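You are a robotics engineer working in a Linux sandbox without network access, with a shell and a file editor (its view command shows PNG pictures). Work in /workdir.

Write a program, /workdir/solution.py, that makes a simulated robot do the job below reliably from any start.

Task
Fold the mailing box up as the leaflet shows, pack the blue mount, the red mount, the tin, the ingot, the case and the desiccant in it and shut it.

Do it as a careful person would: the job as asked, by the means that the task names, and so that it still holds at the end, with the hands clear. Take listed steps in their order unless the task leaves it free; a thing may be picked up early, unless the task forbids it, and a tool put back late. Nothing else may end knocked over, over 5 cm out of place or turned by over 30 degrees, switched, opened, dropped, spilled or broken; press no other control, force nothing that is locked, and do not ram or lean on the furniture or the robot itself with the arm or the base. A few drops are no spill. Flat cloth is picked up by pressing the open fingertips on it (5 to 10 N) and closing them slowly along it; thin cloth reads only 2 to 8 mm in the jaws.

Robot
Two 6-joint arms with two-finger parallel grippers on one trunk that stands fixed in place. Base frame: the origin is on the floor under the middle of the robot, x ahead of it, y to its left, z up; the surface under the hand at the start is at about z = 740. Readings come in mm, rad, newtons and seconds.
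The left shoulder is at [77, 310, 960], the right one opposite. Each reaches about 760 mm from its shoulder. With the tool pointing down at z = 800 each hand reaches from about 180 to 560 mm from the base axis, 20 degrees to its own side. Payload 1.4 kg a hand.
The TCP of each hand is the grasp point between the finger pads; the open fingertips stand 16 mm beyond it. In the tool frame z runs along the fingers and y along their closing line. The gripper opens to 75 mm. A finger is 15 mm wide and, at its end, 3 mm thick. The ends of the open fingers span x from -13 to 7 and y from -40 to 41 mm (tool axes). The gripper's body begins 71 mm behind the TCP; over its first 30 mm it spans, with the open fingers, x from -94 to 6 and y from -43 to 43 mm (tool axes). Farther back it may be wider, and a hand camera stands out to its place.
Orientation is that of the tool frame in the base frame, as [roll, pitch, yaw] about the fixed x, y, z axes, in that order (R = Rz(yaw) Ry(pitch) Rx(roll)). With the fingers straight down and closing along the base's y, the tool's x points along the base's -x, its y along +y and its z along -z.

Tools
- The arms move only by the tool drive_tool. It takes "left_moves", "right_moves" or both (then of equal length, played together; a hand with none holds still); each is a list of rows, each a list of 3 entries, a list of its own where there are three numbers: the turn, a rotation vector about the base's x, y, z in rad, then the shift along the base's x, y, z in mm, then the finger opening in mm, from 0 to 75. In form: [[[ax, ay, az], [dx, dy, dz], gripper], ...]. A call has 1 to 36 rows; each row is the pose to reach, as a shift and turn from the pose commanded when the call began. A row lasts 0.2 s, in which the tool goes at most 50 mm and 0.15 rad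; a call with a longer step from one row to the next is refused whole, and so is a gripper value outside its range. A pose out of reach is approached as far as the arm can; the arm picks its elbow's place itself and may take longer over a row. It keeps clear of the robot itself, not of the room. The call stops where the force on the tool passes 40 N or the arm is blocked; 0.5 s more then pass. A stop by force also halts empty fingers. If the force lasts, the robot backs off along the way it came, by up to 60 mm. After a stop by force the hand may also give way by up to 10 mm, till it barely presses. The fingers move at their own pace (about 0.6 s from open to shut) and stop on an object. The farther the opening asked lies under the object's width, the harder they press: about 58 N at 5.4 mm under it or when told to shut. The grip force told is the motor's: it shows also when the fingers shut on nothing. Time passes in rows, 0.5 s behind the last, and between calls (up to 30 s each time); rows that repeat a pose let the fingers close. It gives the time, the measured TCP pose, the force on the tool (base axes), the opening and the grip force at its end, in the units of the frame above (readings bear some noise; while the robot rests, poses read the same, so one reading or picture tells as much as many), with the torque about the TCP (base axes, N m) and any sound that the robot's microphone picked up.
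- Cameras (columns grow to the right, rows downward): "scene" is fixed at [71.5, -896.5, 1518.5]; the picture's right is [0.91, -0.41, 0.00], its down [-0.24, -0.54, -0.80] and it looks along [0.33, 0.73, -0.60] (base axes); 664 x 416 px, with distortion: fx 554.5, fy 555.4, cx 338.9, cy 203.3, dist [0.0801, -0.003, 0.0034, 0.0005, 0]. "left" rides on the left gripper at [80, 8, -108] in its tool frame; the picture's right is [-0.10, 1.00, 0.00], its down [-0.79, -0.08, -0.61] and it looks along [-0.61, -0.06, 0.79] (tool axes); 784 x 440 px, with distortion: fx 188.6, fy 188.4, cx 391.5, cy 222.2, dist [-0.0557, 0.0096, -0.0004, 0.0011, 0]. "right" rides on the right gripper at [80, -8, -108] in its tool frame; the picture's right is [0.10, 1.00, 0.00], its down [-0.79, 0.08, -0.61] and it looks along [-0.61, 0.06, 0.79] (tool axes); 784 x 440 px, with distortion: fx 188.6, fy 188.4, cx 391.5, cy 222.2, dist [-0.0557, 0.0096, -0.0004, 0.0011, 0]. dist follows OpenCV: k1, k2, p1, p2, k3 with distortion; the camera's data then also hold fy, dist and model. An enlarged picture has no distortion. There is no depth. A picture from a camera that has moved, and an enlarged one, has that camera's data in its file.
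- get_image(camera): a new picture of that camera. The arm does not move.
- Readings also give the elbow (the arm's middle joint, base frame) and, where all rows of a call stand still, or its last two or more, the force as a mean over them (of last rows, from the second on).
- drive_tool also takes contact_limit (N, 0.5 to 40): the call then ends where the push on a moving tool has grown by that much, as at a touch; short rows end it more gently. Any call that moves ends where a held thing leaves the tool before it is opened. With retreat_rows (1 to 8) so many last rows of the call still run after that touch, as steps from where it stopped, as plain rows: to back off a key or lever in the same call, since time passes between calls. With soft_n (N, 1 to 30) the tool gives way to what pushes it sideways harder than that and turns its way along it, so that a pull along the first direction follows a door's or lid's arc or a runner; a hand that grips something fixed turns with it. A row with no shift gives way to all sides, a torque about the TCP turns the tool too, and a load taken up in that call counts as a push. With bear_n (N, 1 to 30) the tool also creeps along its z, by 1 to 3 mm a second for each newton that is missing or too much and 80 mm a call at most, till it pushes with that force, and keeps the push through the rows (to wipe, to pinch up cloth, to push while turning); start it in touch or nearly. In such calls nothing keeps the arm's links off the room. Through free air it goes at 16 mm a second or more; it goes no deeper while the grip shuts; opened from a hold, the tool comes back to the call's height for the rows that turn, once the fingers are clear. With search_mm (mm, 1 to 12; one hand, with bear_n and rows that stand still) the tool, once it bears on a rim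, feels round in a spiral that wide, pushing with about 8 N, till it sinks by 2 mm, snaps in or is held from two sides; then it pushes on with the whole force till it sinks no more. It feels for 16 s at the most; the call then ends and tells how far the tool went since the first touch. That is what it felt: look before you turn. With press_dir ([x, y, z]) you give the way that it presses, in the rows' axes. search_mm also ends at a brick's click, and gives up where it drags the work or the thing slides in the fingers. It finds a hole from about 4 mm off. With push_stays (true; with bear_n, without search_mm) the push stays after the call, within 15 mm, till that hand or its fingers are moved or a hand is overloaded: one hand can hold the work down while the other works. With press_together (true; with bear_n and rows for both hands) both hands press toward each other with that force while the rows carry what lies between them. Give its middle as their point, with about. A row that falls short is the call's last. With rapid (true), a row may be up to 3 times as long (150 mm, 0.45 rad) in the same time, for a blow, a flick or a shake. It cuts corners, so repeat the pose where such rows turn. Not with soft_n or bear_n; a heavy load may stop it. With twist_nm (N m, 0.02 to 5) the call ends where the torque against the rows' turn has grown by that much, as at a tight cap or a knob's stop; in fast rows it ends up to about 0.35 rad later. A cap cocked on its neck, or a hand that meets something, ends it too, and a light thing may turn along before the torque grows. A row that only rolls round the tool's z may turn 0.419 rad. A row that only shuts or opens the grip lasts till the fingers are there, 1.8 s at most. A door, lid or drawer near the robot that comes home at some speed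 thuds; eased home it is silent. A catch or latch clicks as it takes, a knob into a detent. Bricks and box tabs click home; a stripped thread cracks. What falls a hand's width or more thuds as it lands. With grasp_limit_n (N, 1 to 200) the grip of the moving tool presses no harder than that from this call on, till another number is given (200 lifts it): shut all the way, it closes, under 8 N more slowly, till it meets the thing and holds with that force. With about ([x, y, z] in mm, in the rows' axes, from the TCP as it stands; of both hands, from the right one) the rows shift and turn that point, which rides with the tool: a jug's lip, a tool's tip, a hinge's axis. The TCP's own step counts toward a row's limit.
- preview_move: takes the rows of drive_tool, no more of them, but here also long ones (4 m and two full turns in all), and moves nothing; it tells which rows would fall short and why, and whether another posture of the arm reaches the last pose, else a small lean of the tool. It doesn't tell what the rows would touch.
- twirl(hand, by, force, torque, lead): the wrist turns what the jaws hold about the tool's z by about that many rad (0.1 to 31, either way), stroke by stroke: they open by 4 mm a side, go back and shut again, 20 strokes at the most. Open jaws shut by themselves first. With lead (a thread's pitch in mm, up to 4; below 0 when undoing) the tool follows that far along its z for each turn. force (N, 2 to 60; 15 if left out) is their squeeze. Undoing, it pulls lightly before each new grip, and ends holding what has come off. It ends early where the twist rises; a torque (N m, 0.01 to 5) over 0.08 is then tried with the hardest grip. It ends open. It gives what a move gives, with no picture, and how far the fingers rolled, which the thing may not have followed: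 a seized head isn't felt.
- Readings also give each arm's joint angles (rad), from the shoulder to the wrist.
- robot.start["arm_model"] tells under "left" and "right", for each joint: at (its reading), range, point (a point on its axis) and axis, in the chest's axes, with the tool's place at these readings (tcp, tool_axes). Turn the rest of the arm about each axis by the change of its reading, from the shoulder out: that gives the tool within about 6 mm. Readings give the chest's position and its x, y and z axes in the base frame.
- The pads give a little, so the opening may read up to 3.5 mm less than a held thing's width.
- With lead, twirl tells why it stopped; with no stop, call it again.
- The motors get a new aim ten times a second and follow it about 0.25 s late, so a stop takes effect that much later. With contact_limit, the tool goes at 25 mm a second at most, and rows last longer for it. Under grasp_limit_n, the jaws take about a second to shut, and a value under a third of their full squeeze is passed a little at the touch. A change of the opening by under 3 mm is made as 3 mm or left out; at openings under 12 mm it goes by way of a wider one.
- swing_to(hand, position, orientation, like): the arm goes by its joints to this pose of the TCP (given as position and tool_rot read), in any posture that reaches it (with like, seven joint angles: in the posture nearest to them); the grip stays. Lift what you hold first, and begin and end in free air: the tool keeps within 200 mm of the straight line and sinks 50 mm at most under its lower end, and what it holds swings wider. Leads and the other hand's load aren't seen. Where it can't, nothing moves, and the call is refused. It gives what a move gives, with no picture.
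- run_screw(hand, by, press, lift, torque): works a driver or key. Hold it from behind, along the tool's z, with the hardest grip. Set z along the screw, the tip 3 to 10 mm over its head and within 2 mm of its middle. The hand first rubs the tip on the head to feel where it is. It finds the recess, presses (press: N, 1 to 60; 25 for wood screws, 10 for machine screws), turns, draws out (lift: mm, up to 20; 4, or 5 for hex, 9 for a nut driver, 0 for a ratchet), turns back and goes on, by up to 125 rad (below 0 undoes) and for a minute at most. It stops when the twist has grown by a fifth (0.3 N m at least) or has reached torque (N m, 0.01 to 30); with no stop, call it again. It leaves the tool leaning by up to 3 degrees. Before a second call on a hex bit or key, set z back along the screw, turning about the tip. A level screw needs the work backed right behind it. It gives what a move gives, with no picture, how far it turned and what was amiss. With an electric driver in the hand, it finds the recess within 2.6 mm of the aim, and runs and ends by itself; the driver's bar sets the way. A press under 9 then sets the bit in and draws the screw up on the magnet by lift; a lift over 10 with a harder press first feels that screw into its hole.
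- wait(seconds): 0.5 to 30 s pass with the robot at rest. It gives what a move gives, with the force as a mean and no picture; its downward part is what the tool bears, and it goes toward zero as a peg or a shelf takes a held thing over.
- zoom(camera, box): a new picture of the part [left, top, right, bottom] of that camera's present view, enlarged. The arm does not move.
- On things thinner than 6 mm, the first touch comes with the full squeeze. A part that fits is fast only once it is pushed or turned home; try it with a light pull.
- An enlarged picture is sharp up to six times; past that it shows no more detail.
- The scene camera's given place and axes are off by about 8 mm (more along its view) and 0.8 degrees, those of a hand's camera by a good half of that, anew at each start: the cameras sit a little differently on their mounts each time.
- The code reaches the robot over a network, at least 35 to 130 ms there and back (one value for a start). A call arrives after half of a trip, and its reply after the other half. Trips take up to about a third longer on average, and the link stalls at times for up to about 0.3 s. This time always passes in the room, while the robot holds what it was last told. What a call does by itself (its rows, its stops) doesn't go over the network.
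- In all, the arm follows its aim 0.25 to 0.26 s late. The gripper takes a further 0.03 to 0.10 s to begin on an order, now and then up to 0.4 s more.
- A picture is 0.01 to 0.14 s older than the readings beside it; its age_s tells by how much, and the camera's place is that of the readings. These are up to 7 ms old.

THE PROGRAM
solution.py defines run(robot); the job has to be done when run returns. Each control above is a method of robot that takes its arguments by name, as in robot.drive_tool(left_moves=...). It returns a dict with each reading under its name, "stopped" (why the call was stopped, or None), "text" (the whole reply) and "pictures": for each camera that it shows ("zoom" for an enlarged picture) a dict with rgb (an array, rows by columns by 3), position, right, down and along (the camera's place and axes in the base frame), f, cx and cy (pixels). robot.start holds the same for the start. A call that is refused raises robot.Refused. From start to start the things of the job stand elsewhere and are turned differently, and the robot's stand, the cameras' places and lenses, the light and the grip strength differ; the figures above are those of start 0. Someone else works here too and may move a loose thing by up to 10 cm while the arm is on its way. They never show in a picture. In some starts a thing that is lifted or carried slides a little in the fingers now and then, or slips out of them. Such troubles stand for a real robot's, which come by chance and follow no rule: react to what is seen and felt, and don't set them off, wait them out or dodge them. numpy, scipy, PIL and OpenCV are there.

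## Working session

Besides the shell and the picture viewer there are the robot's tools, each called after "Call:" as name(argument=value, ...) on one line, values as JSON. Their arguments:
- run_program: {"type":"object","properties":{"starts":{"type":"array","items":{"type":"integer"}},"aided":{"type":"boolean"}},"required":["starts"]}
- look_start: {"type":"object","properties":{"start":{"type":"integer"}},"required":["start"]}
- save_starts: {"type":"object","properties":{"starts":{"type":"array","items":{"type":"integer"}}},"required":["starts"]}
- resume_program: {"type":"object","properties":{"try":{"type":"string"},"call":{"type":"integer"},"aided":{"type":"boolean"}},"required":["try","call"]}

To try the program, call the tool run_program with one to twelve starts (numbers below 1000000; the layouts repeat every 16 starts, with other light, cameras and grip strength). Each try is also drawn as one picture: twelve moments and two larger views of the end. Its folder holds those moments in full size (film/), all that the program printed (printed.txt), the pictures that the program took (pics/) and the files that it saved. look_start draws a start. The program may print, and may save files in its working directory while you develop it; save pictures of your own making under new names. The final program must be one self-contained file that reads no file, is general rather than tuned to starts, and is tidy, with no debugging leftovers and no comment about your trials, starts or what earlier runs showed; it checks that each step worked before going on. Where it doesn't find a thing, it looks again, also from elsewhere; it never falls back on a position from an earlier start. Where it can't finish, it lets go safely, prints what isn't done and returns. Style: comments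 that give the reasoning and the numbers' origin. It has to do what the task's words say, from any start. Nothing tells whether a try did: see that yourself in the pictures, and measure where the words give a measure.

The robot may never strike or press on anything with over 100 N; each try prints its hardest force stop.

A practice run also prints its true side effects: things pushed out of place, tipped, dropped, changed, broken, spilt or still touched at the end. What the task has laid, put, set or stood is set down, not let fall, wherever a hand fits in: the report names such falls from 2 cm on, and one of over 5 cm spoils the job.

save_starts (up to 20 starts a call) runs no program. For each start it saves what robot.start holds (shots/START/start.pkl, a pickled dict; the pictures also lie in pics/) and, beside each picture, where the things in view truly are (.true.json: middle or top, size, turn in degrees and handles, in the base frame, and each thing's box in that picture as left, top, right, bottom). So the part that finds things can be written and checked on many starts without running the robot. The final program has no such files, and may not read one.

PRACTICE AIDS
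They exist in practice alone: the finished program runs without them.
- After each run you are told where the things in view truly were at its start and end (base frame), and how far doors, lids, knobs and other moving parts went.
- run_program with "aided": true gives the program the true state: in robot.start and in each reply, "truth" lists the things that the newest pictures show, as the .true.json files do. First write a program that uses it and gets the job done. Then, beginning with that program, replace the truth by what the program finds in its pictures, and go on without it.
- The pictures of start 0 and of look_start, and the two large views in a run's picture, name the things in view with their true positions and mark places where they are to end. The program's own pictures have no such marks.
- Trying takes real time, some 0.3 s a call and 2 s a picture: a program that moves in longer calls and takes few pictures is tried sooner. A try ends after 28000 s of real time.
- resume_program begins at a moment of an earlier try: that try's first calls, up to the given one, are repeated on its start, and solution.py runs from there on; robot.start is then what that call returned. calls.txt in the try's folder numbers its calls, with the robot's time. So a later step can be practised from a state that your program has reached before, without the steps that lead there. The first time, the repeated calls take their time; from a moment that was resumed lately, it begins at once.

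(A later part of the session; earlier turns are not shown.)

```bash
cd /workdir && cat src/b_box.py src/c_sight.py
```

```text
# ---------------------------------------------------------------- the box

# The box frame lies on the table under the middle of the box's floor. Its y ("v") runs from the
# front wall to the lid, its x ("u") from the side near the robot to the far one. The outlines
# are those of the flat blank, measured in pictures. A hinge's angle is 0 when it is flat.
CARD = 3.0


class Panel:
    def __init__(self, parent, hinge, out, outline, span):
        self.parent, self.span = parent, span  # span: the angles that its hinge can have
        self.hinge = np.array([*hinge, CARD / 2])
        self.out = np.array([*out, 0.0])  # from the hinge across the panel
        self.axis = np.cross(self.out, Z)
        self.along = np.abs(self.axis)
        corners = np.array(outline, float)
        if cv2.contourArea(corners.astype(np.float32), True) < 0:
            corners = corners[::-1]
        self.corners = corners
        self.length = ((corners - hinge) @ out).max()
        hull = cv2.convexHull(corners.astype(np.float32))[:, 0].astype(float)
        sides = unit(np.roll(hull, -1, 0) - hull)
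        self.walls = np.c_[sides[:, 1], -sides[:, 0]]
        self.limits = (self.walls * hull).sum(1)

    def covers(self, points, margin=0.0):
        return (points[..., :2] @ self.walls.T < self.limits + margin).all(-1)


def make_panels():
    def both(half):
        return half + [(-u, v) for u, v in reversed(half)]

    tabs = [(93.8, -141.3), (91.3, -184), (70, -184), (69, -187), (37, -187), (36, -184)]
    ear = [(100.3, 83.3), (143, 83.3), (143, 119), (133.7, 140), (100.3, 140)]
    wing = [(92.5, 139.5), (104.5, 146.5), (121, 163.5), (132.7, 184.5), (132.7, 275.5), (92.5, 290.5)]
    side = [(96.5, -83.3), (145, -83.3), (145, 83.3), (96.5, 83.3)]
    panels = {
        'floor': Panel(None, (0, 0), (0, 1), both([(96.5, -86.6), (96.5, 86.6)]), (0, 0)),
        'front wall': Panel('floor', (0, -86.6), (0, -1), both([(97.5, -86.6), (97.5, -134.7)]), (-2, 100)),
        'wall top': Panel('front wall', (0, -134.7), (0, -1), both([(93.8, -134.7), (93.8, -141.3)]), (-10, 100)),
        'inner wall': Panel('wall top', (0, -141.3), (0, -1), both(tabs), (-20, 110)),
        'back wall': Panel('floor', (0, 86.6), (0, 1), both([(97.5, 86.6), (97.5, 134.3)]), (-2, 100)),
        'lid': Panel('back wall', (0, 134.3), (0, 1), both([(92.5, 134.3), (92.5, 297.6)]), (-30, 100)),
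        'flap': Panel('lid', (0, 297.6), (0, 1), both([(88, 297.6), (76.6, 337)]), (-2, 120)),
    }
    for name, s in (('near', -1), ('far', 1)):
        panels[name + ' side'] = Panel('floor', (s * 96.5, 0), (s, 0), [(s * u, v) for u, v in side], (-2, 115))
        panels[name + ' wing'] = Panel('lid', (s * 92.5, 215), (s, 0), [(s * u, v) for u, v in wing], (-2, 115))
        for end, t in (('front', -1), ('back', 1)):
            panels[f'{name} {end} ear'] = Panel(name + ' side', (s * 121, t * 83.3), (0, t),
                                                [(s * u, t * v) for u, v in ear], (-6, 120))
    return panels


PANELS = make_panels()
NAMES = list(PANELS)
HINGES = NAMES[1:]


def lineage(name):
    return [] if name == 'floor' else [name] + lineage(PANELS[name].parent)


def folded(name, angles):
    """Takes a panel's points from the flat blank to where they are in the box frame."""
    M = np.eye(4)
    for link in lineage(name):
        M = about(PANELS[link].hinge, turn(PANELS[link].axis, angles.get(link, 0.0))) @ M
    return M


def rim_points():
    """Points along all outlines: place, outward direction, panel, and whether the edge is cut."""
    rows = []
    for index, (name, panel) in enumerate(PANELS.items()):
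        for a, b in zip(panel.corners, np.roll(panel.corners, -1, 0)):
            length = np.linalg.norm(b - a)
            way = (b - a) / length
            out = np.array([way[1], -way[0]])
            for t in np.linspace(3, length - 3, int(length / 5)) if length > 10 else []:
                point = a + t * way
                joined = any(other.covers(point + out) for other in PANELS.values() if other is not panel)
                rows.append([*point, 0, *out, 0, index, not joined])
    rows = np.array(rows)
    return rows[:, :3], rows[:, 3:6], rows[:, 6].astype(int), rows[:, 7] > 0


RIM, RIM_OUT, RIM_PANEL, RIM_CUT = rim_points()
MOVED_BY = np.array([[hinge in lineage(name) for hinge in HINGES] for name in NAMES])


class Box:
    """What is known of the box: its pose and the angle of each hinge."""

    def __init__(self, pose, angles=None):
        self.pose = pose
        self.angles = dict(angles) if angles else dict.fromkeys(HINGES, 0.0)

    @property
    def place(self):
        return np.array([*self.pose[:2, 3], heading(self.pose[:3, 0])])

    def frames(self):
        frames = {'floor': self.pose}
        for name in HINGES:
            panel = PANELS[name]
            frames[name] = frames[panel.parent] @ about(panel.hinge, turn(panel.axis, self.angles[name]))
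        return np.array([frames[name] for name in NAMES])

    def corners(self):
        return np.vstack([apply(M, np.c_[panel.corners, np.full(len(panel.corners), CARD / 2)])
                          for M, panel in zip(self.frames(), PANELS.values())])

    def hits(self, eye, points, frames=None):
        """For each panel, at which share of the way from the eye to each point it is crossed."""
        shares = []
        for M, panel in zip(self.frames() if frames is None else frames, PANELS.values()):
            a = (eye - M[:3, 3]) @ M[:3, :3]
            d = (points - eye) @ M[:3, :3]
            share = (CARD / 2 - a[2]) / (d[:, 2] + 1e-9)
            shares.append(np.where((share > 0) & panel.covers(a + share[:, None] * d, 0.7), share, np.inf))
        return np.array(shares)

    def edges(self, eye, chosen=slice(None)):
        """The rim points where an eye sees the white face end in a brown cut or in the table.

        Gives their places, outward directions, directions along the edge and panels.
        """
        frames, panel, cut = self.frames(), RIM_PANEL[chosen], RIM_CUT[chosen]
        R, p = frames[panel, :3, :3], frames[panel, :3, 3]
        points = np.einsum('nij,nj->ni', R, RIM[chosen]) + p
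        out, normal = np.einsum('nij,nj->ni', R, RIM_OUT[chosen]), R[:, :, 2]
        sight = unit(eye - points)
        facing = (sight * normal).sum(1)
        points = points + CARD * normal * (facing > 0)[:, None]
        own = np.arange(len(NAMES))[:, None] == panel
        hidden = (np.where(own, np.inf, self.hits(eye, points - 2 * out, frames)) < 0.985).any(0)
        beyond = self.hits(eye, points + 4 * out, frames).min(0)
        brown = cut & ((sight * out).sum(1) > 0.3) & (beyond > 0.985)
        seen = ~hidden & (np.abs(facing) > 0.2) & (brown | np.isinf(beyond))
        return points[seen], out[seen], np.cross(normal, out)[seen], panel[seen]
# ---------------------------------------------------------------- seeing

def grid(xs, ys, z):
    return np.stack(np.meshgrid(xs, ys, [z], indexing='ij'), -1)[:, :, 0]


class View:
    """A picture with the pose of its camera."""

    def __init__(self, picture, pose):
        self.pose = pose
        self.focal = np.array([picture['f'], picture.get('fy', picture['f'])])
        self.centre = np.array([picture['cx'], picture['cy']])
        self.lens = picture.get('dist', np.zeros(5))
        self.rgb = cv2.GaussianBlur(picture['rgb'].astype(np.float32), (0, 0), 0.7)
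        red, green, blue = np.moveaxis(self.rgb, 2, 0)
        # The light's colour differs, so the wood sets the scale: of what is seen of the table's
        # middle, it is the part with the least blue.
        colours = self.sample(self.rgb, grid(np.arange(340, 560, 5), np.arange(-270, 520, 5), TABLE))
        colours = colours[colours[..., 0] > 45]
        self.wood = np.array([150.0, 113, 82])
        if len(colours) > 200:
            blueness = colours[:, 2] / colours[:, 0]
            self.wood = np.median(colours[blueness < 1.22 * np.percentile(blueness, 12)], 0)
        # Paleness is 0 on wood and on cut edges, and about 1 on well lit card.
        self.pale = (blue - self.wood[2] / self.wood[0] * red) / (0.45 * self.wood[0])
        # The hands are dark and grey; edges near them don't count.
        dark = ((self.rgb.max(2) < 0.48 * self.wood[0]) & (self.pale > 0.3 * red / self.wood[0])
                & (np.maximum(green, blue) < 1.4 * red + 6)).astype(np.uint8)
        self.dark = cv2.dilate(cv2.morphologyEx(dark, cv2.MORPH_OPEN, np.ones((5, 5))), np.ones((7, 7)))
        # 1 where it looks like card, -1 where like wood, else 0.
        self.card = np.clip(self.pale / (red + 8) * self.wood[0] * 4 - 1.2, -1, 1) * (self.dark == 0)

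    def project(self, points):
        """Pixels of points, and whether they are in the picture."""
        local = (points - self.pose[:3, 3]) @ self.pose[:3, :3]
        depth = np.maximum(local[..., 2], 1.0)
        x, y = local[..., 0] / depth, local[..., 1] / depth
        k1, k2, p1, p2, k3 = self.lens
        r2 = np.minimum(x * x + y * y, 25)
        gain = 1 + r2 * (k1 + r2 * (k2 + r2 * k3))
        pixels = self.centre + self.focal * np.stack([x * gain + 2 * p1 * x * y + p2 * (r2 + 2 * x * x),
                                                      y * gain + 2 * p2 * x * y + p1 * (r2 + 2 * y * y)], -1)
        inside = (pixels > 3).all(-1) & (pixels < np.array(self.rgb.shape[1::-1]) - 4).all(-1)
        return pixels, inside & (local[..., 2] > 20) & (r2 < 5)

    def sample(self, image, points):
        """The values of an image at points of the room; 0 outside the picture."""
        pixels, inside = self.project(points)
        column, row = np.moveaxis(np.where(inside[..., None], pixels + 0.5, 0).astype(int), -1, 0)
        return (image[row, column].T * inside.T).T

    def plan(self, points):
        """The colours at a grid of points of the room, and where they can be seen."""
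        pixels, inside = self.project(points)
        pixels = pixels.astype(np.float32)
        clear = cv2.remap(self.dark, pixels, None, cv2.INTER_NEAREST) == 0
        return cv2.remap(self.rgb, pixels, None, cv2.INTER_LINEAR), inside & clear

    def steps(self, points, out, along, reach):
        """Looks across each edge for the step from pale to brown, up to `reach` pixels off.

        Gives each edge's pixel and outward direction, the step's offset and height, and whether
        the place can be seen at all.
        """
        pixels, inside = self.project(points)
        way = self.project(points + along)[0] - pixels
        across = unit(np.c_[way[:, 1], -way[:, 0]] + 1e-9)
        across *= np.sign(((self.project(points + out)[0] - pixels) * across).sum(1))[:, None]
        offsets = np.arange(-reach - 1.5, reach + 1.6, 0.5)
        line = (pixels[:, None] + offsets[:, None] * across[:, None]).astype(np.float32)
        pale = cv2.remap(self.pale, line[..., 0], line[..., 1], cv2.INTER_LINEAR, borderMode=cv2.BORDER_REPLICATE)
        clear = cv2.remap(self.dark, line[..., 0], line[..., 1], cv2.INTER_NEAREST)[:, 2:-2] == 0
        drop, offsets = (pale[:, :-4] - pale[:, 4:]) * clear, offsets[2:-2]
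        best = 1 + (drop * (1 - 0.5 * (offsets / (reach + 1)) ** 2))[:, 1:-1].argmax(1)
        a, b, c = (drop[np.arange(len(best)), best + i] for i in (-1, 0, 1))
        peak = offsets[best] + 0.25 * np.clip((a - c) / np.minimum(a - 2 * b + c, -1e-6), -1, 1)
        return pixels, across, peak, b, inside & clear[:, len(offsets) // 2]


STEP = 0.1  # the least drop of paleness over two pixels that counts as an edge


def evidence(views, box, chosen=slice(None), reach=1.5):
    """How many rim points lie on an edge of the pictures, and how many should."""
    found = expected = 0
    for view in views:
        points, out, along, _ = box.edges(view.pose[:3, 3], chosen)
        if len(points):
            *_, height, visible = view.steps(points, out, along, reach)
            found += np.clip(height[visible] / STEP - 0.5, 0, 1).sum()
            expected += visible.sum()
    return found, expected


def refine(views, box, doubt, camera_doubt, reaches):
    """Moves the box, its hinges and the cameras till the rim points lie on the pictures' edges.

    `doubt` is the standard deviation of x, y, yaw and each hinge, `camera_doubt` that of a
    camera's turn and shift. Gives the covariance of these and of each camera's six numbers.
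    """
    first = 3 + len(HINGES)
    prior = np.r_[doubt, np.tile(np.repeat(camera_doubt, 3), len(views))] ** -2.0
    moved = np.zeros(len(prior))
    for reach in reaches:
        frames, rows, misses = box.frames()[1:], [np.zeros((0, len(prior)))], [[]]
        pivots = np.array([apply(M, PANELS[name].hinge) for M, name in zip(frames, HINGES)])
        axes = np.array([M[:3, :3] @ PANELS[name].axis for M, name in zip(frames, HINGES)])
        for i, view in enumerate(views):
            eye, R = view.pose[:3, 3], view.pose[:3, :3]
            points, out, along, panel = box.edges(eye)
            pixels, across, offset, height, visible = view.steps(points, out, along, reach)
            # How many pixels an edge moves outward when its point moves by 1 mm along each axis.
            slope = np.column_stack([((view.project(points + 0.1 * axis)[0] - pixels) * across).sum(1) * 10
                                     for axis in (X, Y, Z)])
            J = np.zeros((len(points), len(prior)))
            J[:, :2] = slope[:, :2]
            J[:, 2] = np.radians((np.cross(Z, points - box.pose[:3, 3]) * slope).sum(1))
            swings = np.cross(axes, points[:, None] - pivots)
            J[:, 3:first] = np.radians((swings * slope[:, None]).sum(2)) * MOVED_BY[panel]
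            J[:, first + 6 * i:first + 6 * i + 6] = -np.c_[np.radians(np.cross(points - eye, slope) @ R), slope @ R]
            rows.append(J[visible & (height > STEP)])
            misses.append(offset[visible & (height > STEP)])
        J, miss, step = np.vstack(rows), np.concatenate(misses), np.zeros(len(prior))
        # Neighbouring points err alike, so each counts as if it were good to 1 pixel only.
        for scale in np.geomspace(reach, max(0.5, reach / 5), 5):
            weight = 1 / (1 + ((miss - J @ step) / scale) ** 2)
            knowledge = (J.T * weight) @ J + np.diag(prior)
            step = np.linalg.solve(knowledge, (J.T * weight) @ miss - prior * moved)
        moved += step
        box.pose = on_table(*(box.place + step[:3]))
        for name, change in zip(HINGES, step[3:first]):
            box.angles[name] += change
        for view, six in zip(views, step[first:].reshape(-1, 6)):
            view.pose = view.pose @ nudge(six)
    return np.linalg.inv(knowledge)


def search(views, box, reach, swing, mm=10.0, degrees=5.0):
    """Tries poses round the present one for that with most card inside its rim and wood outside."""
    shifts = np.array(list(itertools.product(np.arange(-reach, reach + 1, mm), repeat=2)))
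    yaws = np.arange(-swing, swing + 0.1, degrees)
    score = np.zeros((len(yaws), len(shifts)))
    for view in views:
        points, out, _, _ = box.edges(view.pose[:3, 3], slice(0, None, 3))
        free = np.isinf(box.hits(view.pose[:3, 3], points + 1.2 * mm * out).min(0))
        for sign in (-1, 1):
            spots = (points + sign * 1.2 * mm * out)[free]
            for i, yaw in enumerate(yaws):
                turned = apply(about(box.pose[:3, 3], turn(Z, yaw)), spots)
                score[i] -= sign * view.sample(view.card, turned + np.c_[shifts, 0 * shifts[:, 0]][:, None]).sum(1)
    i, j = np.unravel_index(score.argmax(), score.shape)
    box.pose = on_table(*(box.place + [*shifts[j], yaws[i]]))
```

```bash
cd /workdir && cat src/d_things.py src/e_job.py
```

```text
# ---------------------------------------------------------------- the things on the table

def ramp(value, zero, one):
    return np.clip((value - zero) / (one - zero), 0, 1)


def likeness(view, rgb, colour):
    """How much pixels look like a colour, from 0 to 1.

    Colours are taken relative to the wood, which frees them of the light's. Glare and labels
    only draw a colour toward grey, so its hue round the grey point is what tells it.
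    """
    red, green, blue = np.moveaxis(np.log((rgb + 6) / (view.wood + 6)), -1, 0)
    a, b = red - green, blue - green
    hue, strength = np.degrees(np.arctan2(b - 0.23, a + 0.23)), np.hypot(a + 0.23, b - 0.23)
    if colour == 'wood':
        return ramp(np.hypot(a, b), 0.19, 0.12)
    if colour == 'silver':
        return ramp(strength, 0.19, 0.11) * ramp(green, -0.2, 0.1)
    if colour == 'copper':  # nearly the wood's hue, but redder; its sides are dark
        return ramp(a, 0.05, 0.12) * ramp(np.abs(hue + 37), 20, 15) * ramp(red, -0.45, -0.2)
    middle, width, least = {'blue': (115, 45, 0.15), 'green': (222, 32, 0.15), 'yellow': (283, 18, 0.45),
                            'red': (354, 15, 0.2)}[colour]
    return ramp(np.abs(wrap(hue - middle)), width, 0.7 * width) * ramp(strength, least, least + 0.12)


CELL = 3.0  # of the table's map, which covers what the hands can reach
MAP_X, MAP_Y = np.arange(100, 820, CELL), np.arange(-600, 620, CELL)


def chart(views, colour, height):
    """A map of a colour at a height over the table, and where any view shows it."""
    points = grid(MAP_X, MAP_Y, TABLE + height)
    total = weights = 1e-9
    for view in views:
        rgb, seen = view.plan(points)
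        steep = unit(view.pose[:3, 3] - points)[..., 2]
        weight = seen * ramp(steep, 0.35, 0.9)  # flat views mix tops and sides
        total, weights = total + weight * likeness(view, rgb, colour), weights + weight
    return np.where(weights > 0.05, total / weights, 0), weights > 0.05


def disc(radius):
    return cv2.getStructuringElement(cv2.MORPH_ELLIPSE, (2 * int(radius / CELL) + 1,) * 2)


class Item:
    """One of the things to pack. Its pose lies on its underside, x along its length."""

    def __init__(self, name, colour, size, slot):
        self.name, self.colour, self.slot = name, colour, slot
        self.length, self.width, self.height = size
        self.round = self.length == self.width
        self.pose = None
        self.packed = False

    def outline(self):
        """Points round the top and their outward directions."""
        if self.round:
            out = np.array([[cos(a), sin(a)] for a in range(0, 360, 10)])
            return out * self.length / 2, out
        half, spots = np.array([self.length, self.width]) / 2, np.linspace(-0.85, 0.85, 9)
        out = np.repeat([[1, 0], [0, 1], [-1, 0], [0, -1]], 9, axis=0)
        return (out + out[:, ::-1] * np.tile(spots, 4)[:, None]) * half, out

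    def distance(self, points, pose=None):
        """How far points of the room are from the item."""
        local = apply(inv(self.pose if pose is None else pose), points)
        if self.round:
            side = np.hypot(local[..., 0], local[..., 1]) - self.length / 2
        else:
            side = np.maximum(np.abs(local[..., 0]) - self.length / 2, np.abs(local[..., 1]) - self.width / 2)
        return np.maximum(side, local[..., 2] - self.height)

    def spots(self, views, allowed):
        """The three likeliest places on the map: patches of its colour with none of it round them."""
        image, seen = chart(views, self.colour, self.height)
        radius = (self.length + self.width) / 4

        def share(size):
            return [cv2.filter2D(layer.astype(np.float32), -1, disc(size)) for layer in (image, seen)]

        (inside, inside_seen), near, far = share(radius), share(radius + 7), share(radius + 19)
        score = (inside / np.maximum(inside_seen, 0.6 * disc(radius).sum())
                 - (far[0] - near[0]) / (far[1] - near[1] + 10)) * allowed
        for _ in range(3):
            i, j = np.unravel_index(score.argmax(), score.shape)
            if score[i, j] < 0.15:
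                return
            yield MAP_X[i], MAP_Y[j]
            score[max(i - 12, 0):i + 13, max(j - 12, 0):j + 13] = 0

    def match(self, views, x, y, floor=0.0):
        """The pose near x, y at which the outline of the top lies best on edges, and how well."""
        span, tries = np.arange(-50.0, 51), np.array(list(itertools.product(range(-12, 13), repeat=2)))
        yaws = [0] if self.round else np.arange(0, 180, 4)
        points, out = self.outline()
        score, count = np.zeros((2, len(yaws), len(tries)))
        for view in views:
            rgb, seen = view.plan(grid(x + span, y + span, TABLE + floor + self.height))
            if seen[25:-25, 25:-25].mean() < 0.6:
                continue
            colour, own = np.sqrt(rgb / view.wood), likeness(view, rgb, self.colour)
            for k, yaw in enumerate(yaws):
                inner, outer = (tuple(np.moveaxis(np.rint((points + d * out) @ turn(Z, yaw)[:2, :2].T)
                                                  .astype(int) + tries[:, None] + 50, -1, 0)) for d in (-2.5, 2.5))
                contrast = np.tanh(np.linalg.norm(colour[inner] - colour[outer], axis=-1) / 0.2)
                valid = seen[inner] & seen[outer]
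                score[k] += (valid * contrast * (0.5 + 0.5 * own[inner])).sum(1)
                count[k] += valid.sum(1)
        score /= np.maximum(count, max(0.8 * count.max(), 30))
        k, j = np.unravel_index(score.argmax(), score.shape)
        return shift(0, 0, floor) @ on_table(*(tries[j] + [x, y]), yaws[k]), score[k, j]

    def find(self, views, allowed):
        """Takes the pose from the views, if they show the item."""
        for x, y in self.spots(views, allowed):
            pose, quality = self.match(views, x, y)
            if quality > 0.5:
                self.pose = pose
                return True
        return False


def make_items():
    """In the order of packing: colour, size, and the slot's u, v and turn in the box."""
    return [Item('blue mount', 'blue', (40, 40, 18), (52, 44, 0)),
            Item('red mount', 'red', (40, 40, 18), (0, 44, 0)),
            Item('tin', 'silver', (48, 48, 20), (-52, 42, 0)),
            Item('ingot', 'copper', (50, 28, 17), (52, -26, 90)),
            Item('case', 'green', (56, 36, 19), (3, -24, 90)),
            Item('desiccant', 'yellow', (38, 38, 22), (-50, -28, 0))]
# ---------------------------------------------------------------- what the robot knows

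# Fingertip x, y and height over the table, camera side, lean and lean side. The poses turn all
# joints widely, keep the blank in view and stay clear of the leaflet and of the robot itself.
GAUGING = {
    'left': [(370, 170, 200, 180, 0, 0), (310, 320, 80, 250, 50, 60), (290, 310, 90, 250, 45, 60),
             (360, 160, 160, 90, 40, 240), (380, 140, 180, 80, 40, 240), (440, 390, 90, 140, 50, 150),
             (360, 260, 90, 120, 50, 120), (440, 410, 160, 160, 45, 120), (310, 300, 180, 220, 50, 150),
             (370, 120, 80, 230, 35, 210), (440, 50, 80, 250, 50, 210), (380, 30, 160, 200, 0, 120)],
    'right': [(320, 50, 160, 160, 25, 150), (320, 60, 170, 220, 40, 180), (440, 50, 170, 210, 25, 180),
              (400, -20, 160, 270, 45, 300), (320, -50, 120, 270, 50, 300), (350, -70, 90, 240, 50, 240),
              (400, -80, 90, 170, 55, 240), (390, -10, 90, 110, 50, 270), (300, 60, 140, 130, 45, 240),
              (360, -100, 100, 120, 45, 300), (310, -100, 90, 150, 45, 330)]}
RESTS = {'left': (330, 450, 210, 190, 0, 0), 'right': (330, -300, 210, 180, 0, 0)}
FINGER_ENDS = np.array([[4.6, -39.6, 16], [4.6, 39.6, 16]])  # the corners that a hand's camera sees topmost


def stance(x, y, height, *orientation):
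    return put(upright(*orientation), (x, y, TABLE + height))


class Job:
    """The robot and what it has seen."""

    def __init__(self, robot):
        self.rig = Rig(robot)
        self.left, self.right = self.rig.left, self.rig.right
        self.box = Box(on_table(420, 170))  # the middle of the search for it
        self.items = make_items()
        self.table = None  # the table's top on the map
        self.far = self.leaflet_end = None  # x of the leaflet's foot, and y of its right end
        self.offset = 0.0  # along x, of all places at which the box is worked on

    def view(self, arm, pose=None):
        if pose is not None:
            self.rig.swing(arm, pose)
        return View(self.rig.call('get_image', camera=arm.name)['pictures'][arm.name], arm.eye())

    def rest(self, arm):
        self.rig.swing(arm, stance(*RESTS[arm.name]), 75)

    def spot(self, x, y, yaw=0.0):
        return on_table(x + self.offset, y, yaw)

    def settle(self, pose):
        self.box.pose = self.rig.frame = pose

    def look(self, *hinges, middle=(0, 20), arms=None):
        """Measures the box anew. The named hinges may have moved far since it was last seen."""
        views = []
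        for dx, dy, side in ((50, 0, 180), (0, 70, 250), (0, -70, 130)):
            x, y, _ = apply(self.box.pose, (*middle, 0))
            for arm in arms or [self.left]:
                if arm is self.left:
                    views.append(self.view(arm, stance(min(x + dx, self.far - 70), y + dy, 185, side, 8, 180)))
                else:
                    views.append(self.view(arm, stance(x + dy, min(y - 190, -20) - dx, 140, 230, 25, 240)))
            if track(views, self.box, hinges):
                self.settle(self.box.pose)
                return views
        raise Failed('the box is not to be made out')


def track(views, box, hinges):
    """Fits the box to the views, and tells whether they bear the result out."""
    poses = [view.pose for view in views]
    doubt = np.r_[20, 20, 10, [10 if name in hinges else 2.5 if abs(box.angles[name]) > 3 else 0.3 for name in HINGES]]
    for reach, swing, mm, degrees in ((16, 6, 4, 1.5), (120, 42, 10, 6)):
        trial = Box(box.pose, box.angles)
        for view, pose in zip(views, poses):
            view.pose = pose
        search(views, trial, reach, swing, mm, degrees)
        still = np.r_[doubt[:3], np.full(len(HINGES), 0.01)]
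        refine(views, trial, still, (0.01, 0.01), (8, 5, 3) if mm < 5 else (14, 8, 5, 3))
        for name in hinges:
            expected, scores = box.angles[name], {}
            for angle in np.arange(*PANELS[name].span, 3.0):
                trial.angles[name] = angle
                found, seen = evidence(views, trial, reach=2)
                scores[angle] = found - 0.5 * seen - 0.05 * abs(angle - expected)
            trial.angles[name] = max(scores, key=scores.get)
        refine(views, trial, doubt, (0.15, 0.8), (5, 3, 2, 2))
        found, seen = evidence(views, trial)
        if found > 80 and found > 0.75 * seen:
            box.pose, box.angles = trial.pose, trial.angles
            return True
    return False


def finger_pixels(views, mount):
    """Where the ends of the open fingers are in a hand's pictures."""
    bright = np.percentile([view.rgb[150:270, :, 0] for view in views], 75, axis=0).astype(np.float32)
    views[0].pose, pixels = mount, []
    for column, row in views[0].project(FINGER_ENDS)[0].astype(int):
        patch = cv2.resize(bright[row - 172:row - 128, column - 22:column + 22], None, fx=4, fy=4)
        rows, columns = np.nonzero(patch <= (np.percentile(patch, 3) + np.median(patch[:30])) / 2)
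        top = np.array([columns[rows < rows.min() + 8].mean(), rows.min()])
        pixels.append((top + 0.5) / 4 - 22.5 + (column, row))
    return np.array(pixels)


def fit_arm(arm, box, sightings, box_doubt, rounds, fingers=None):
    """Fits the arm's errors to camera poses measured against the blank; gives each one's miss."""
    def misses(x):
        blank = on_table(*x[22:])
        rows = [white @ nudge_of(inv(blank @ pose) @ arm.eye(q, x[:22])) for q, pose, white, _ in sightings]
        if fingers is not None:
            view = sightings[0][3]
            view.pose = arm.mount @ nudge(x[16:22])
            rows.append(np.r_[(view.project(FINGER_ENDS)[0] - fingers).ravel() / 0.6, 0, 0])
        return np.array(rows)

    x, usual = np.r_[arm.errors, box.place], np.r_[USUAL_ERRORS, box.place]
    prior = np.r_[ERROR_SPREAD, [box_doubt] * 3] ** -2.0
    for _ in range(rounds):
        miss, step = misses(x), np.zeros(25)
        J = np.stack([(misses(x + 0.01 * e) - miss) * 100 for e in np.eye(25)], -1)
        for scale in (np.inf, 12, 6, 4):
            weight = 1 / (1 + ((miss + J @ step) ** 2).sum(1) / scale ** 2)
            step = -np.linalg.solve(np.einsum('n,nij,nik->jk', weight, J, J) + np.diag(prior),
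                                    np.einsum('n,nij,ni->j', weight, J, miss) + prior * (x - usual))
        x = x + step
    arm.errors, box.pose = x[:22], on_table(*x[22:])
    return np.linalg.norm(misses(x), axis=1)[:len(sightings)]


def sight_blank(view, box, lost):
    """The camera's pose in the frame of the flat blank and its weighting, if the blank is seen."""
    blank = Box(box.pose)
    search([view], blank, *((176, 180, 16, 7.5) if lost else (48, 10, 8, 2.5)))
    if lost:
        box.pose = blank.pose
    spread = refine([view], blank, np.full(3 + len(HINGES), 0.01), (5, 30), (24, 18, 12, 8, 5, 3, 2, 2))
    found, seen = evidence([view], blank)
    if found > 110 and found > 0.8 * seen:
        # The arm does not come to rest twice alike: that adds about 0.08 degrees and 0.5 mm.
        spread = 0.5 * spread[-6:, -6:] + np.diag(np.repeat([0.08, 0.5], 3) ** 2)
        return inv(blank.pose) @ view.pose, np.linalg.inv(np.linalg.cholesky(spread))
    return None


def gauge_arm(job, arm):
    """Measures an arm's errors against the flat blank. The left arm also fixes where that lies."""
    sightings, box_doubt = [], 50 if arm is job.left else 0.01
    for pose in GAUGING[arm.name]:
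        view = job.view(arm, stance(*pose))
        seen = sight_blank(view, job.box, lost=arm is job.left and not sightings)
        if seen:
            sightings.append((arm.joints, *seen, view))
            fit_arm(arm, job.box, sightings, box_doubt, 1)
    job.rest(arm)
    if len(sightings) < 7:
        return None
    views = [sighting[3] for sighting in sightings]
    good = fit_arm(arm, job.box, sightings, box_doubt, 2, finger_pixels(views, arm.mount)) < 7
    for q, _, _, view in sightings:
        view.pose = arm.eye(q)
    return views if good.sum() >= max(7, len(good) - 2) else None


def gauge(job):
    """Finds the blank, the errors of both arms, and how much room the table has."""
    job.rest(job.right)
    for _ in range(3):
        views = gauge_arm(job, job.left)
        if views and gauge_arm(job, job.right):
            measure_room(job, views)
            before = job.box.place
            job.look()
            if np.abs(job.box.place - before).max() < 4:  # else it was moved meanwhile
                return
    raise Failed('the blank was not seen well enough to gauge the arms')


def measure_room(job, views):
    """The table's near edge and the leaflet's foot bound the strip in which the box is folded."""
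    wood, _ = chart(views, 'wood', 0)
    local = apply(inv(job.box.pose), grid(MAP_X, MAP_Y, TABLE))
    blank = np.any([panel.covers(local, 6) for panel in PANELS.values()], axis=0)
    strip = (MAP_Y > -200) & (MAP_Y < 450)
    top = cv2.medianBlur(((wood > 0.5) | blank).astype(np.uint8), 5)[:, strip] > 0
    middle = np.searchsorted(MAP_X, 420)
    near = np.percentile(MAP_X[top.argmax(0)], 70)
    ends = np.where(top[middle:].all(0), MAP_X[-1], MAP_X[middle + top[middle:].argmin(0)])
    job.far = np.percentile(ends[MAP_Y[strip] > 50], 15)
    # The places are laid out for a strip that holds at least x from 335 to 545.
    job.offset = np.clip(max(near - 335, 0) + min(job.far - 545, 0), -40, 40)
    job.near = near
    job.leaflet_end = MAP_Y[strip][np.argmax(ends < job.far + 50)] - 10
```

```bash
cd /workdir && cat src/f_carry.py src/g_fold.py src/z_run.py dev/exp.py dev/cfg.py dev/draw.py dev/mont.py dev/build.py solution.py
```

```text
# ---------------------------------------------------------------- moving the things

SURVEY = [(320, -400, 190, 100, 0, 0), (470, -400, 190, 100, 10, 180), (470, -220, 190, 260, 10, 190),
          (320, -220, 190, 260, 0, 0), (320, -20, 190, 270, 0, 0), (460, -20, 190, 270, 15, 215)]
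GRIP_HEIGHT = 6.0  # of the fingertips over the underside of what they hold


def hand_points():
    """Points on the shut fingers and on the rest of the hand, and which way each moves on opening."""
    def block(low, high, step):
        return np.array(list(itertools.product(*[np.linspace(a, b, int((b - a) / step) + 2)
                                                 for a, b in zip(low, high)])))

    one = np.vstack([block((np.interp(-z, [-16, 5, 35, 62], [-7, -22, -45, -88]), 0, z),
                           (6, np.interp(-z, [-16, -3, 3, 15, 30, 50], [3, 6, 8, 12, 18, 26]), z + 0.1), 12)[::2]
                     for z in np.linspace(16, -66, 12)])
    body = np.vstack([block((-96, -44, -95), (8, 44, -71), 22), block((72, -21, -135), (100, 21, -100), 22),
                      block((-74, -30, -200), (-14, 30, -110), 35)])
    return np.vstack([one, one * (1, -1, 1), body]), np.r_[np.ones(len(one)), -np.ones(len(one)), np.zeros(len(body))]


HAND, HAND_SIDE = hand_points()


def room(job, tool, opening, item):
    """How near the hand at this pose comes to anything but the item, in mm."""
    points = apply(tool, HAND + np.outer(HAND_SIDE, Y) * opening / 2)
    x, y, z = points.T
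    gaps = [z[HAND[:, 2] < -25].min() - TABLE - 8, np.maximum(x - 190, z - 905)[z > 830].min(initial=99),
            np.maximum(job.far + 0.2 * (z - TABLE) - x, job.leaflet_end - y).min() - 15]
    gaps += [other.distance(points).min() for other in job.items if other is not item]
    for M, panel in zip(job.box.frames()[1:], list(PANELS.values())[1:]):
        local = apply(inv(M), points)
        outside = (local[:, :2] @ panel.walls.T - panel.limits).max(1)
        gaps.append(np.maximum(outside, np.abs(local[:, 2] - CARD / 2) - CARD / 2).min())
    return min(gaps)


def survey(job):
    """Finds the six things and the table's top."""
    views = [job.view(job.right, stance(*pose)) for pose in SURVEY]
    wood, _ = chart(views, 'wood', 0)
    if job.table is None:
        top = cv2.morphologyEx((wood > 0.5).astype(np.uint8), cv2.MORPH_OPEN, disc(9))
        job.table = cv2.morphologyEx(top, cv2.MORPH_CLOSE, disc(70)) > 0
    missing = [item for item in reversed(sorted(job.items, key=lambda item: item.colour != 'silver'))
               if not item.packed and not item.find(views, possible(job, item))]
    if missing:
        views += [job.view(job.right, stance(x + 30, y + 70, 150, 180, lean, side))
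                  for x, y, _, _, lean, side in SURVEY]
        for item in missing:
            if not item.find(views, possible(job, item)):
                raise Failed(f'the {item.name} is not to be found')


def possible(job, item):
    """Where on the map an item can be. Only the tin can be mixed up, with card and with labels."""
    if item.colour != 'silver':
        return cv2.dilate(job.table.astype(np.uint8), disc(30)) > 0
    points = grid(MAP_X, MAP_Y, TABLE)
    local = apply(inv(job.box.pose), points)
    others = [other.distance(points) > 12 for other in job.items if other is not item and other.pose is not None]
    flat = [panel.covers(local, 10) for name, panel in PANELS.items()
            if all(abs(job.box.angles[link]) < 45 for link in lineage(name))]
    return job.table & np.all(others, axis=0) & ~np.any(flat, axis=0)


def holds(job, item, grasp, poses, opening):
    """Of the item's poses, that at which the right hand is best off: its merit and the pose."""
    arm, best = job.right, (-np.inf, None)
    for pose in poses:
        tool = pose @ grasp
        twist = abs(wrap(heading(tool[:3, 0] * (1, 1, 0)) - heading(arm.points[0] - tool[:3, 3])))
        merit = min(room(job, tool, opening, item), 9) - twist / 60 if twist < 115 else -np.inf
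        if merit > best[0]:
            q, miss = arm.solve(tool)
            if max(miss, arm.solve(shift(0, 0, 65) @ tool, q)[1] - 4) < 1.5 and arm.margin(q) > 3:
                best = (merit, pose)
    return best


def alike(item, pose):
    return [pose @ rigid(turn(Z, angle)) for angle in range(0, 360, 15 if item.round else 180)]


def plan_grasp(job, item, goals):
    """The best way to bring an item to one of the goals: merit, grasp, width, start and goal."""
    best = (-np.inf,)
    ways = [(0, item.width)] if item.round else [(0, item.width), (90, item.length)]
    for (across, width), lean in itertools.product(ways, (0, 10, 20, 30, 40, 48, -10, -20, -30, -40, -50)):
        if best[0] > 18 - abs(lean) / 8:
            continue
        grasp = put(upright(across, lean, across), (0, 0, GRIP_HEIGHT + 6 * sin(abs(lean))), (-2, 0, 14))
        first, start = holds(job, item, grasp, alike(item, item.pose), min(width + 20, 75))
        if first + 9 - abs(lean) / 8 > best[0]:
            second, goal = holds(job, item, grasp, goals, width + 8)
            merit = first + second - abs(lean) / 8 - 3 * max(0, 4 - min(first, second))
            if merit > best[0]:
                best = (merit, grasp, width, start, goal)
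    return best


def spy(job, item, tool):
    """Looks for the item again from over a grasp, and tells whether it is still there."""
    before = item.pose
    views = [job.view(job.right, shift(0, 0, 75) @ tool @ shift(-25, 0, 0))]
    pose, quality = item.match(views, *before[:2, 3])
    if quality > 0.55 and np.linalg.norm(pose[:3, 3] - before[:3, 3]) < 8:
        item.pose = pose
        return item.round or abs(wrap(heading(pose[:3, 0]) - heading(before[:3, 0]), 180)) < 13
    job.rig.swing(job.right, shift(0, 0, 130) @ tool)
    survey(job)
    return False


def transfer(job, item, goals):
    """Takes an item to one of the goals with the right hand, and tells whether it got there."""
    rig, arm = job.rig, job.right
    merit, *plan = plan_grasp(job, item, goals)
    if not plan:
        raise Failed(f'the {item.name} is out of reach')
    grasp, width, start, goal = plan
    rig.swing(arm, shift(0, 0, 75) @ start @ grasp @ shift(-25, 0, 0), 75)
    if not spy(job, item, start @ grasp):
        return False
    start = min(alike(item, item.pose), key=lambda pose: gap(pose, start)[1])
    frame, rig.frame = rig.frame, np.eye(4)
    take, leave = start @ grasp, goal @ grasp
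    try:
        rig.move(arm, shift(0, 0, 35) @ take, min(width + 20, 75))
        rig.move(arm, take, mm=12)
        rig.grip(arm, 0, 3, grasp_limit_n=30)
        if abs(arm.width - width) > 6:
            raise Failed(f'the {item.name} is not in the fingers')
        # It is carried low, so that it would not fall far; it is only raised to pass the box.
        walls = job.box.corners()[:, 2].max() > TABLE + 20
        height = 62 if walls and start[1, 3] > job.box.pose[1, 3] - 160 else 34
        rig.move(arm, shift(0, 0, height) @ take, mm=15)
        if walls and goal[1, 3] > job.box.pose[1, 3] - 90:
            ahead = shift(0, job.box.pose[1, 3] - 140 - goal[1, 3], 0) @ leave
            rig.swing(arm, shift(0, 0, height) @ ahead)
            rig.move(arm, [shift(0, 0, 58) @ ahead, shift(0, 0, 58) @ leave], mm=25)
        else:
            rig.swing(arm, shift(0, 0, height) @ leave)
        rig.move(arm, shift(0, 0, 26) @ leave, mm=20)
        rig.steer(arm, shift(0, 0, 24) @ leave)
        rig.move(arm, shift(0, 0, -2) @ leave, mm=10)
        done = abs(arm.width - width) < 6
        item.pose = goal
    except Failed:
        done = False
    rig.grip(arm, min(width + (8 if done else 20), 75), 1, grasp_limit_n=200)
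    rig.move(arm, shift(0, 0, max(0, TABLE + 85 - rig.tip(arm)[2])) @ arm.pose(), mm=25)
    rig.frame = frame
    return done


def in_the_way(job, points, sweep):
    """Whether things at these points would be met by the blank or by the hands that fold it."""
    x, y = points[..., 0] - job.offset, points[..., 1]
    met = (y > -140) & (x > 250) & (x < 555)
    for pose in sweep:
        local = apply(inv(pose), points)
        met |= (np.abs(local[..., 0]) < 180) & (local[..., 1] > -175) | (np.abs(local[..., 0]) < 130) & (local[..., 1] > -225)
    return met


def parking(job, item, barred):
    """Free places for an item, the handiest first."""
    points = grid(MAP_X, MAP_Y, TABLE)
    edge = cv2.distanceTransform(job.table.astype(np.uint8), cv2.DIST_L2, 5) * CELL
    space = np.min([other.distance(points) for other in job.items if other is not item], axis=0)
    reach = np.linalg.norm((points - job.right.points[0])[..., :2], axis=-1)
    cost = (np.maximum(reach - 440, 0) + 3 * np.maximum(260 - reach, 0) + 6 * np.maximum(70 - space, 0)
            + 0.15 * np.linalg.norm(points - item.pose[:3, 3], axis=-1) + 3 * np.maximum(60 - edge, 0))
    cost[barred | (edge < 40) | (space < 42) | (points[..., 0] < 270)] = np.inf
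    for _ in range(4):
        i, j = np.unravel_index(cost.argmin(), cost.shape)
        if np.isfinite(cost[i, j]):
            facing = heading(points[i, j] - job.right.points[0])
            yield alike(item, on_table(MAP_X[i], MAP_Y[j], facing)) + alike(item, on_table(MAP_X[i], MAP_Y[j], facing + 90)) * (not item.round)
        cost[max(i - 10, 0):i + 11, max(j - 10, 0):j + 11] = np.inf


def clear_way(job):
    """Sets aside what lies where the box is to be folded."""
    job.rest(job.left)
    survey(job)
    sweep = [between(job.box.pose, job.spot(370, 187), t, np.zeros(3)) for t in np.linspace(0, 1, 6)]
    sweep.append(job.spot(385, 160, 27))
    barred = cv2.dilate(in_the_way(job, grid(MAP_X, MAP_Y, TABLE), sweep).astype(np.uint8), disc(12)) > 0
    for _ in range(16):
        blocking = [item for item in job.items if in_the_way(job, item.pose[:3, 3], sweep)]
        if not blocking:
            job.rest(job.right)
            return
        choices = [(plan_grasp(job, item, goals)[0], item, goals) for item in blocking
                   for goals in itertools.islice(parking(job, item, barred), 2)]
        if not choices:
            break
        _, item, goals = max(choices, key=lambda choice: choice[0])
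        if not transfer(job, item, goals):
            survey(job)
    raise Failed('no room could be made for folding')
# ---------------------------------------------------------------- folding

def slide(job, goal, mm=6.0, degrees=2.5):
    """Slides the box to a pose under the left hand's open fingertips, pressed on its floor."""
    rig, arm = job.rig, job.left
    for _ in range(5):
        far, angle = gap(job.box.pose, goal)
        if far < mm and np.degrees(angle) < degrees:
            return
        start = job.box.pose
        ways = [put(upright(180, lean, 180), (u, 35, CARD)) for lean in (0, 10, 20, 30) for u in (0, -30)]
        press = next((way for way in ways if all(arm.solve(shift(0, 0, z) @ pose @ way)[1] < 1
                                                 for pose in (start, goal) for z in (0, 70))), ways[-1])
        rig.swing(arm, start @ shift(0, 0, 70) @ press, 75)
        rig.move(arm, shift(0, 0, 10) @ press, mm=25)
        rig.move(arm, press, push=-6 * Z, mm=6)
        rig.move(arm, inv(start) @ goal @ press, push=-6 * Z, mm=12, rad=0.05)
        job.settle(goal)
        rig.move(arm, [press, shift(0, 0, 70) @ press], mm=20)
        job.look()
    raise Failed('the box could not be slid to its place')


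def place_blank(job):
    job.look()
    slide(job, job.spot(370, 187))
# ---------------------------------------------------------------- the job

STEPS = [gauge, clear_way, place_blank]
"""dev harness: logs, checkpoints, truth comparison"""
import sys,os,glob,pickle,time,traceback,inspect
import main
from main import *
from draw import draw
np.set_printoptions(precision=1,suppress=True,linewidth=200)
import cfg
LOG=open('log.txt','w');N=[0];T={};NOW={};TM=[0]
def say(*a): print(f'[{N[0]} {TM[0]:.0f}s]',*a,file=LOG,flush=True)
main.say=say
def who():
    f=sys._getframe(2);o=[]
    while f and len(o)<2:
        if f.f_code.co_filename.endswith('main.py') and f.f_code.co_name not in('call','play','move','swing','grip','steer','view','wait','<listcomp>'): o.append(f.f_code.co_name+(f':{f.f_lineno}' if not o else ''))
        f=f.f_back
    return '<'.join(o)
TRUE={n:'mailing box '+n.replace('near','left').replace('far','right').replace('wing','lid wing').replace('flap','lid flap') for n in HINGES}
_call=Rig.call
def call(s,name,**k):
    r=_call(s,name,**k);N[0]+=1;TM[0]=r.get('t',TM[0])
    if 'truth' in r and r.get('pictures'):
        for t in r['truth']: T[t['name']]=t;NOW[t['name']]=t
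    if name=='drive_tool':
        a=s.left if 'left_moves' in k else s.right
        ex=[l for l in r['text'].split('\n') if not l.startswith(('t:','left_','right_','chest','left joints','right joints'))]
        say('   ',who(),a.name[0],'tip',s.tip(a),'lag',s.tip(a)-apply(inv(s.frame)@a.pose(a.aim),TIP),'o',a.width,'F',r[a.name+'_contact_force'],'m',round(a.margin(a.joints)),r['stopped'] or '',*[e[:200] for e in ex])
        if cfg.FILM and any(w in who() for w in cfg.FILM): film(s)
    return r
Rig.call=call
SC={}
def film(s,p=(0,0,20),w=110):
    if not SC: return
    v=SC['v'];c=v.project(apply(s.frame,p)[None])[0][0];c=np.clip(c,[w,w*.62],[663-w,415-w*.62])
    r=s.robot.zoom(camera='scene',box=[int(x) for x in(c[0]-w,c[1]-w*.62,c[0]+w,c[1]+w*.62)]);N[0]+=1
    t={t['name']:t for t in r.get('truth',[])};b=t.get('mailing box',{})
    say('      film',{n:t[m]['now'] for n,m in TRUE.items() if m in t and abs(t[m]['now'])>1},b.get('centre'),b.get('yaw'))
_track=main.track
def track(views,box,hinges):
    d=pickle.dumps(([(v.picture,v.pose) for v in views],box.pose,dict(box.angles),hinges,dict(NOW)))
    t0=time.process_time();p0=box.place;ok=_track(views,box,hinges);b=NOW.get('mailing box')
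    err={n:(round(box.angles[n]),NOW[m]['now']) for n,m in TRUE.items() if m in NOW and (n in hinges or abs(box.angles[n]-NOW[m]['now'])>3)}
    e=box.place-[*b['centre'][:2],b['yaw']] if b else np.zeros(3)
    say('LOOK',who(),ok,box.place,'moved',box.place-p0,'err',e,'ev',np.array(evidence(views,box)),err or {n:round(box.angles[n]) for n in hinges},f'{time.process_time()-t0:.1f}s')
    os.makedirs('looks',exist_ok=True);open(f'looks/{N[0]:04d}.pkl','wb').write(d);NOW.clear()
    return ok
main.track=track
_vi=View.__init__
def vi(s,p,pose): _vi(s,p,pose);s.picture=p
View.__init__=vi
def wrapf(name,after):
    f=getattr(main,name)
    def g(*a,**k):
        r=f(*a,**k);after(r,*a,**k);return r
    setattr(main,name,g)
wrapf('fit_arm',lambda r,arm,box,s,d,n,f=None: f is not None and say('FIT',arm.name,r,arm.errors,box.place))
wrapf('measure_room',lambda r,job,v: say('ROOM',job.near,job.far,job.leaflet_end,job.offset))
def itemerr(job): return [(i.name[:4],i.pose[:2,3]-T[i.name]['centre'][:2] if i.name in T else i.pose[:2,3],*([] if i.round or i.name not in T else [round(wrap(heading(i.pose[:3,0])-T[i.name]['yaw'],180))])) for i in job.items if i.pose is not None]
wrapf('survey',lambda r,job: say('SURVEY',*itemerr(job)))
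wrapf('spy',lambda r,job,item,t: say('SPY',r,[e for e in itemerr(job) if e[0]==item.name[:4]]))
wrapf('transfer',lambda r,job,item,g: say('TRANSFER',item.name,r,item.pose[:3,3]))
def key(r): return f"{r['t']:.1f}_{r['left_position'][0]:.0f}_{r['right_position'][1]:.0f}"
def run(robot):
    first=0
    if robot.start['t']==0:
        job=Job(robot);p=robot.start['pictures']['scene'];SC['v']=View(p,camera_pose(p));SC['v'].picture=None
    else:
        c=[pickle.load(open(f,'rb')) for f in glob.glob('/workdir/runs/*/ck_*.pkl') if abs(float(f.split('_')[-1][:-4])-robot.start['t'])<cfg.TOL]
        d=min(c,key=lambda d:np.abs(d[0].left.reading[:3,3]-robot.start['left_position']).sum()+np.abs(d[0].right.reading[:3,3]-robot.start['right_position']).sum()+abs(d[5]-robot.start['t']))
        job,name,N[0],sc,t,TM[0]=d;SC.update(sc);T.update(t);job.rig.robot=robot;first=[s.__name__ for s in STEPS].index(name) if name!='end' else len(STEPS)
        for it,new in zip(job.items,make_items()): it.slot=new.slot
    steps=cfg.steps(main,STEPS,first)
    try:
        for i,step in enumerate(steps+[None]):
            name=step.__name__ if step else (STEPS[STEPS.index(steps[-1])+1].__name__ if steps[-1] in STEPS[:-1] else cfg.NEXT)
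            job.rig.robot=None;pickle.dump((job,name,N[0],SC,T,TM[0]),open(f'ck_{name}_{N[0]}_{TM[0]:.1f}.pkl','wb'));job.rig.robot=robot
            say('STEP',name,f'cpu {time.process_time():.0f}')
            if step: step(job)
        say('DONE')
    except Exception as e:
        say('FAILED',repr(e),*traceback.format_tb(e.__traceback__)[-4:] if not isinstance(e,Failed) else [f.name+':'+str(f.lineno) for f in traceback.extract_tb(e.__traceback__)]);film(job.rig)
FILM=[]
TOL=2
NEXT='far_side'
def steps(m,S,first): return S[first:]
from main import *
def draw(view,box,reach=1.5,s=2,txt=''):
    im=cv2.resize(np.clip(view.rgb[...,::-1],0,255).astype(np.uint8),None,fx=s,fy=s,interpolation=cv2.INTER_LINEAR)
    P,o,a,_=box.edges(view.pose[:3,3])
    if len(P):
        px,ac,off,h,vis=view.steps(P,o,a,reach)
        for p,hh,v in zip(px,h,vis):
            if np.abs(p).max()<3000: cv2.circle(im,tuple(np.round((p+.5)*s-.5).astype(int).tolist()),1+(s>1),(255,0,0) if not v else (0,255,0) if hh>STEP else (0,0,255),-1)
    cv2.putText(im,txt,(4,18*s),0,.55*s,(0,255,255),s);return im
def sheet(ims,cols,w=None,f='/workdir/tmp/m0.png'):
    if w: ims=[cv2.resize(i,(w,int(w*ims[0].shape[0]/ims[0].shape[1])),interpolation=cv2.INTER_AREA) for i in ims]
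    ims=list(ims)
    while len(ims)%cols: ims.append(ims[0]*0)
    cv2.imwrite(f,np.vstack([np.hstack(ims[i:i+cols]) for i in range(0,len(ims),cols)]))
import cv2,numpy as np,glob,sys
run,pat,cols,w=sys.argv[1],sys.argv[2],int(sys.argv[3]),int(sys.argv[4])
f=sorted(glob.glob(f'/workdir/runs/{run}*/{pat}'))
if len(sys.argv)>5: f=eval('f['+sys.argv[5]+']') if ':' in sys.argv[5] else [f[int(i)] for i in sys.argv[5].split(',')]
h=int(w*.62);ims=[]
for n in f:
    im=cv2.imread(n);s=min(w/im.shape[1],h/im.shape[0]);im=cv2.resize(im,None,fx=s,fy=s,interpolation=cv2.INTER_AREA if s<1 else cv2.INTER_CUBIC)
    o=np.zeros((h,w,3),np.uint8);o[:im.shape[0],:im.shape[1]]=im[:h,:w];cv2.putText(o,n.split('/')[-1][:-4],(4,16),0,.55,(0,255,255),2);ims.append(o)
while len(ims)%cols: ims.append(ims[0]*0)
cv2.imwrite('/workdir/tmp/m0.png',np.vstack([np.hstack(ims[i:i+cols]) for i in range(0,len(ims),cols)]))
import glob
src='\n\n'.join(open(f).read() for f in sorted(glob.glob('/workdir/src/*.py')))
open('/workdir/dev/main.py','w').write(src)
import sys, traceback
sys.path.insert(0,'/workdir/dev')
def run(robot):
    import exp
    exp.run(robot)
```

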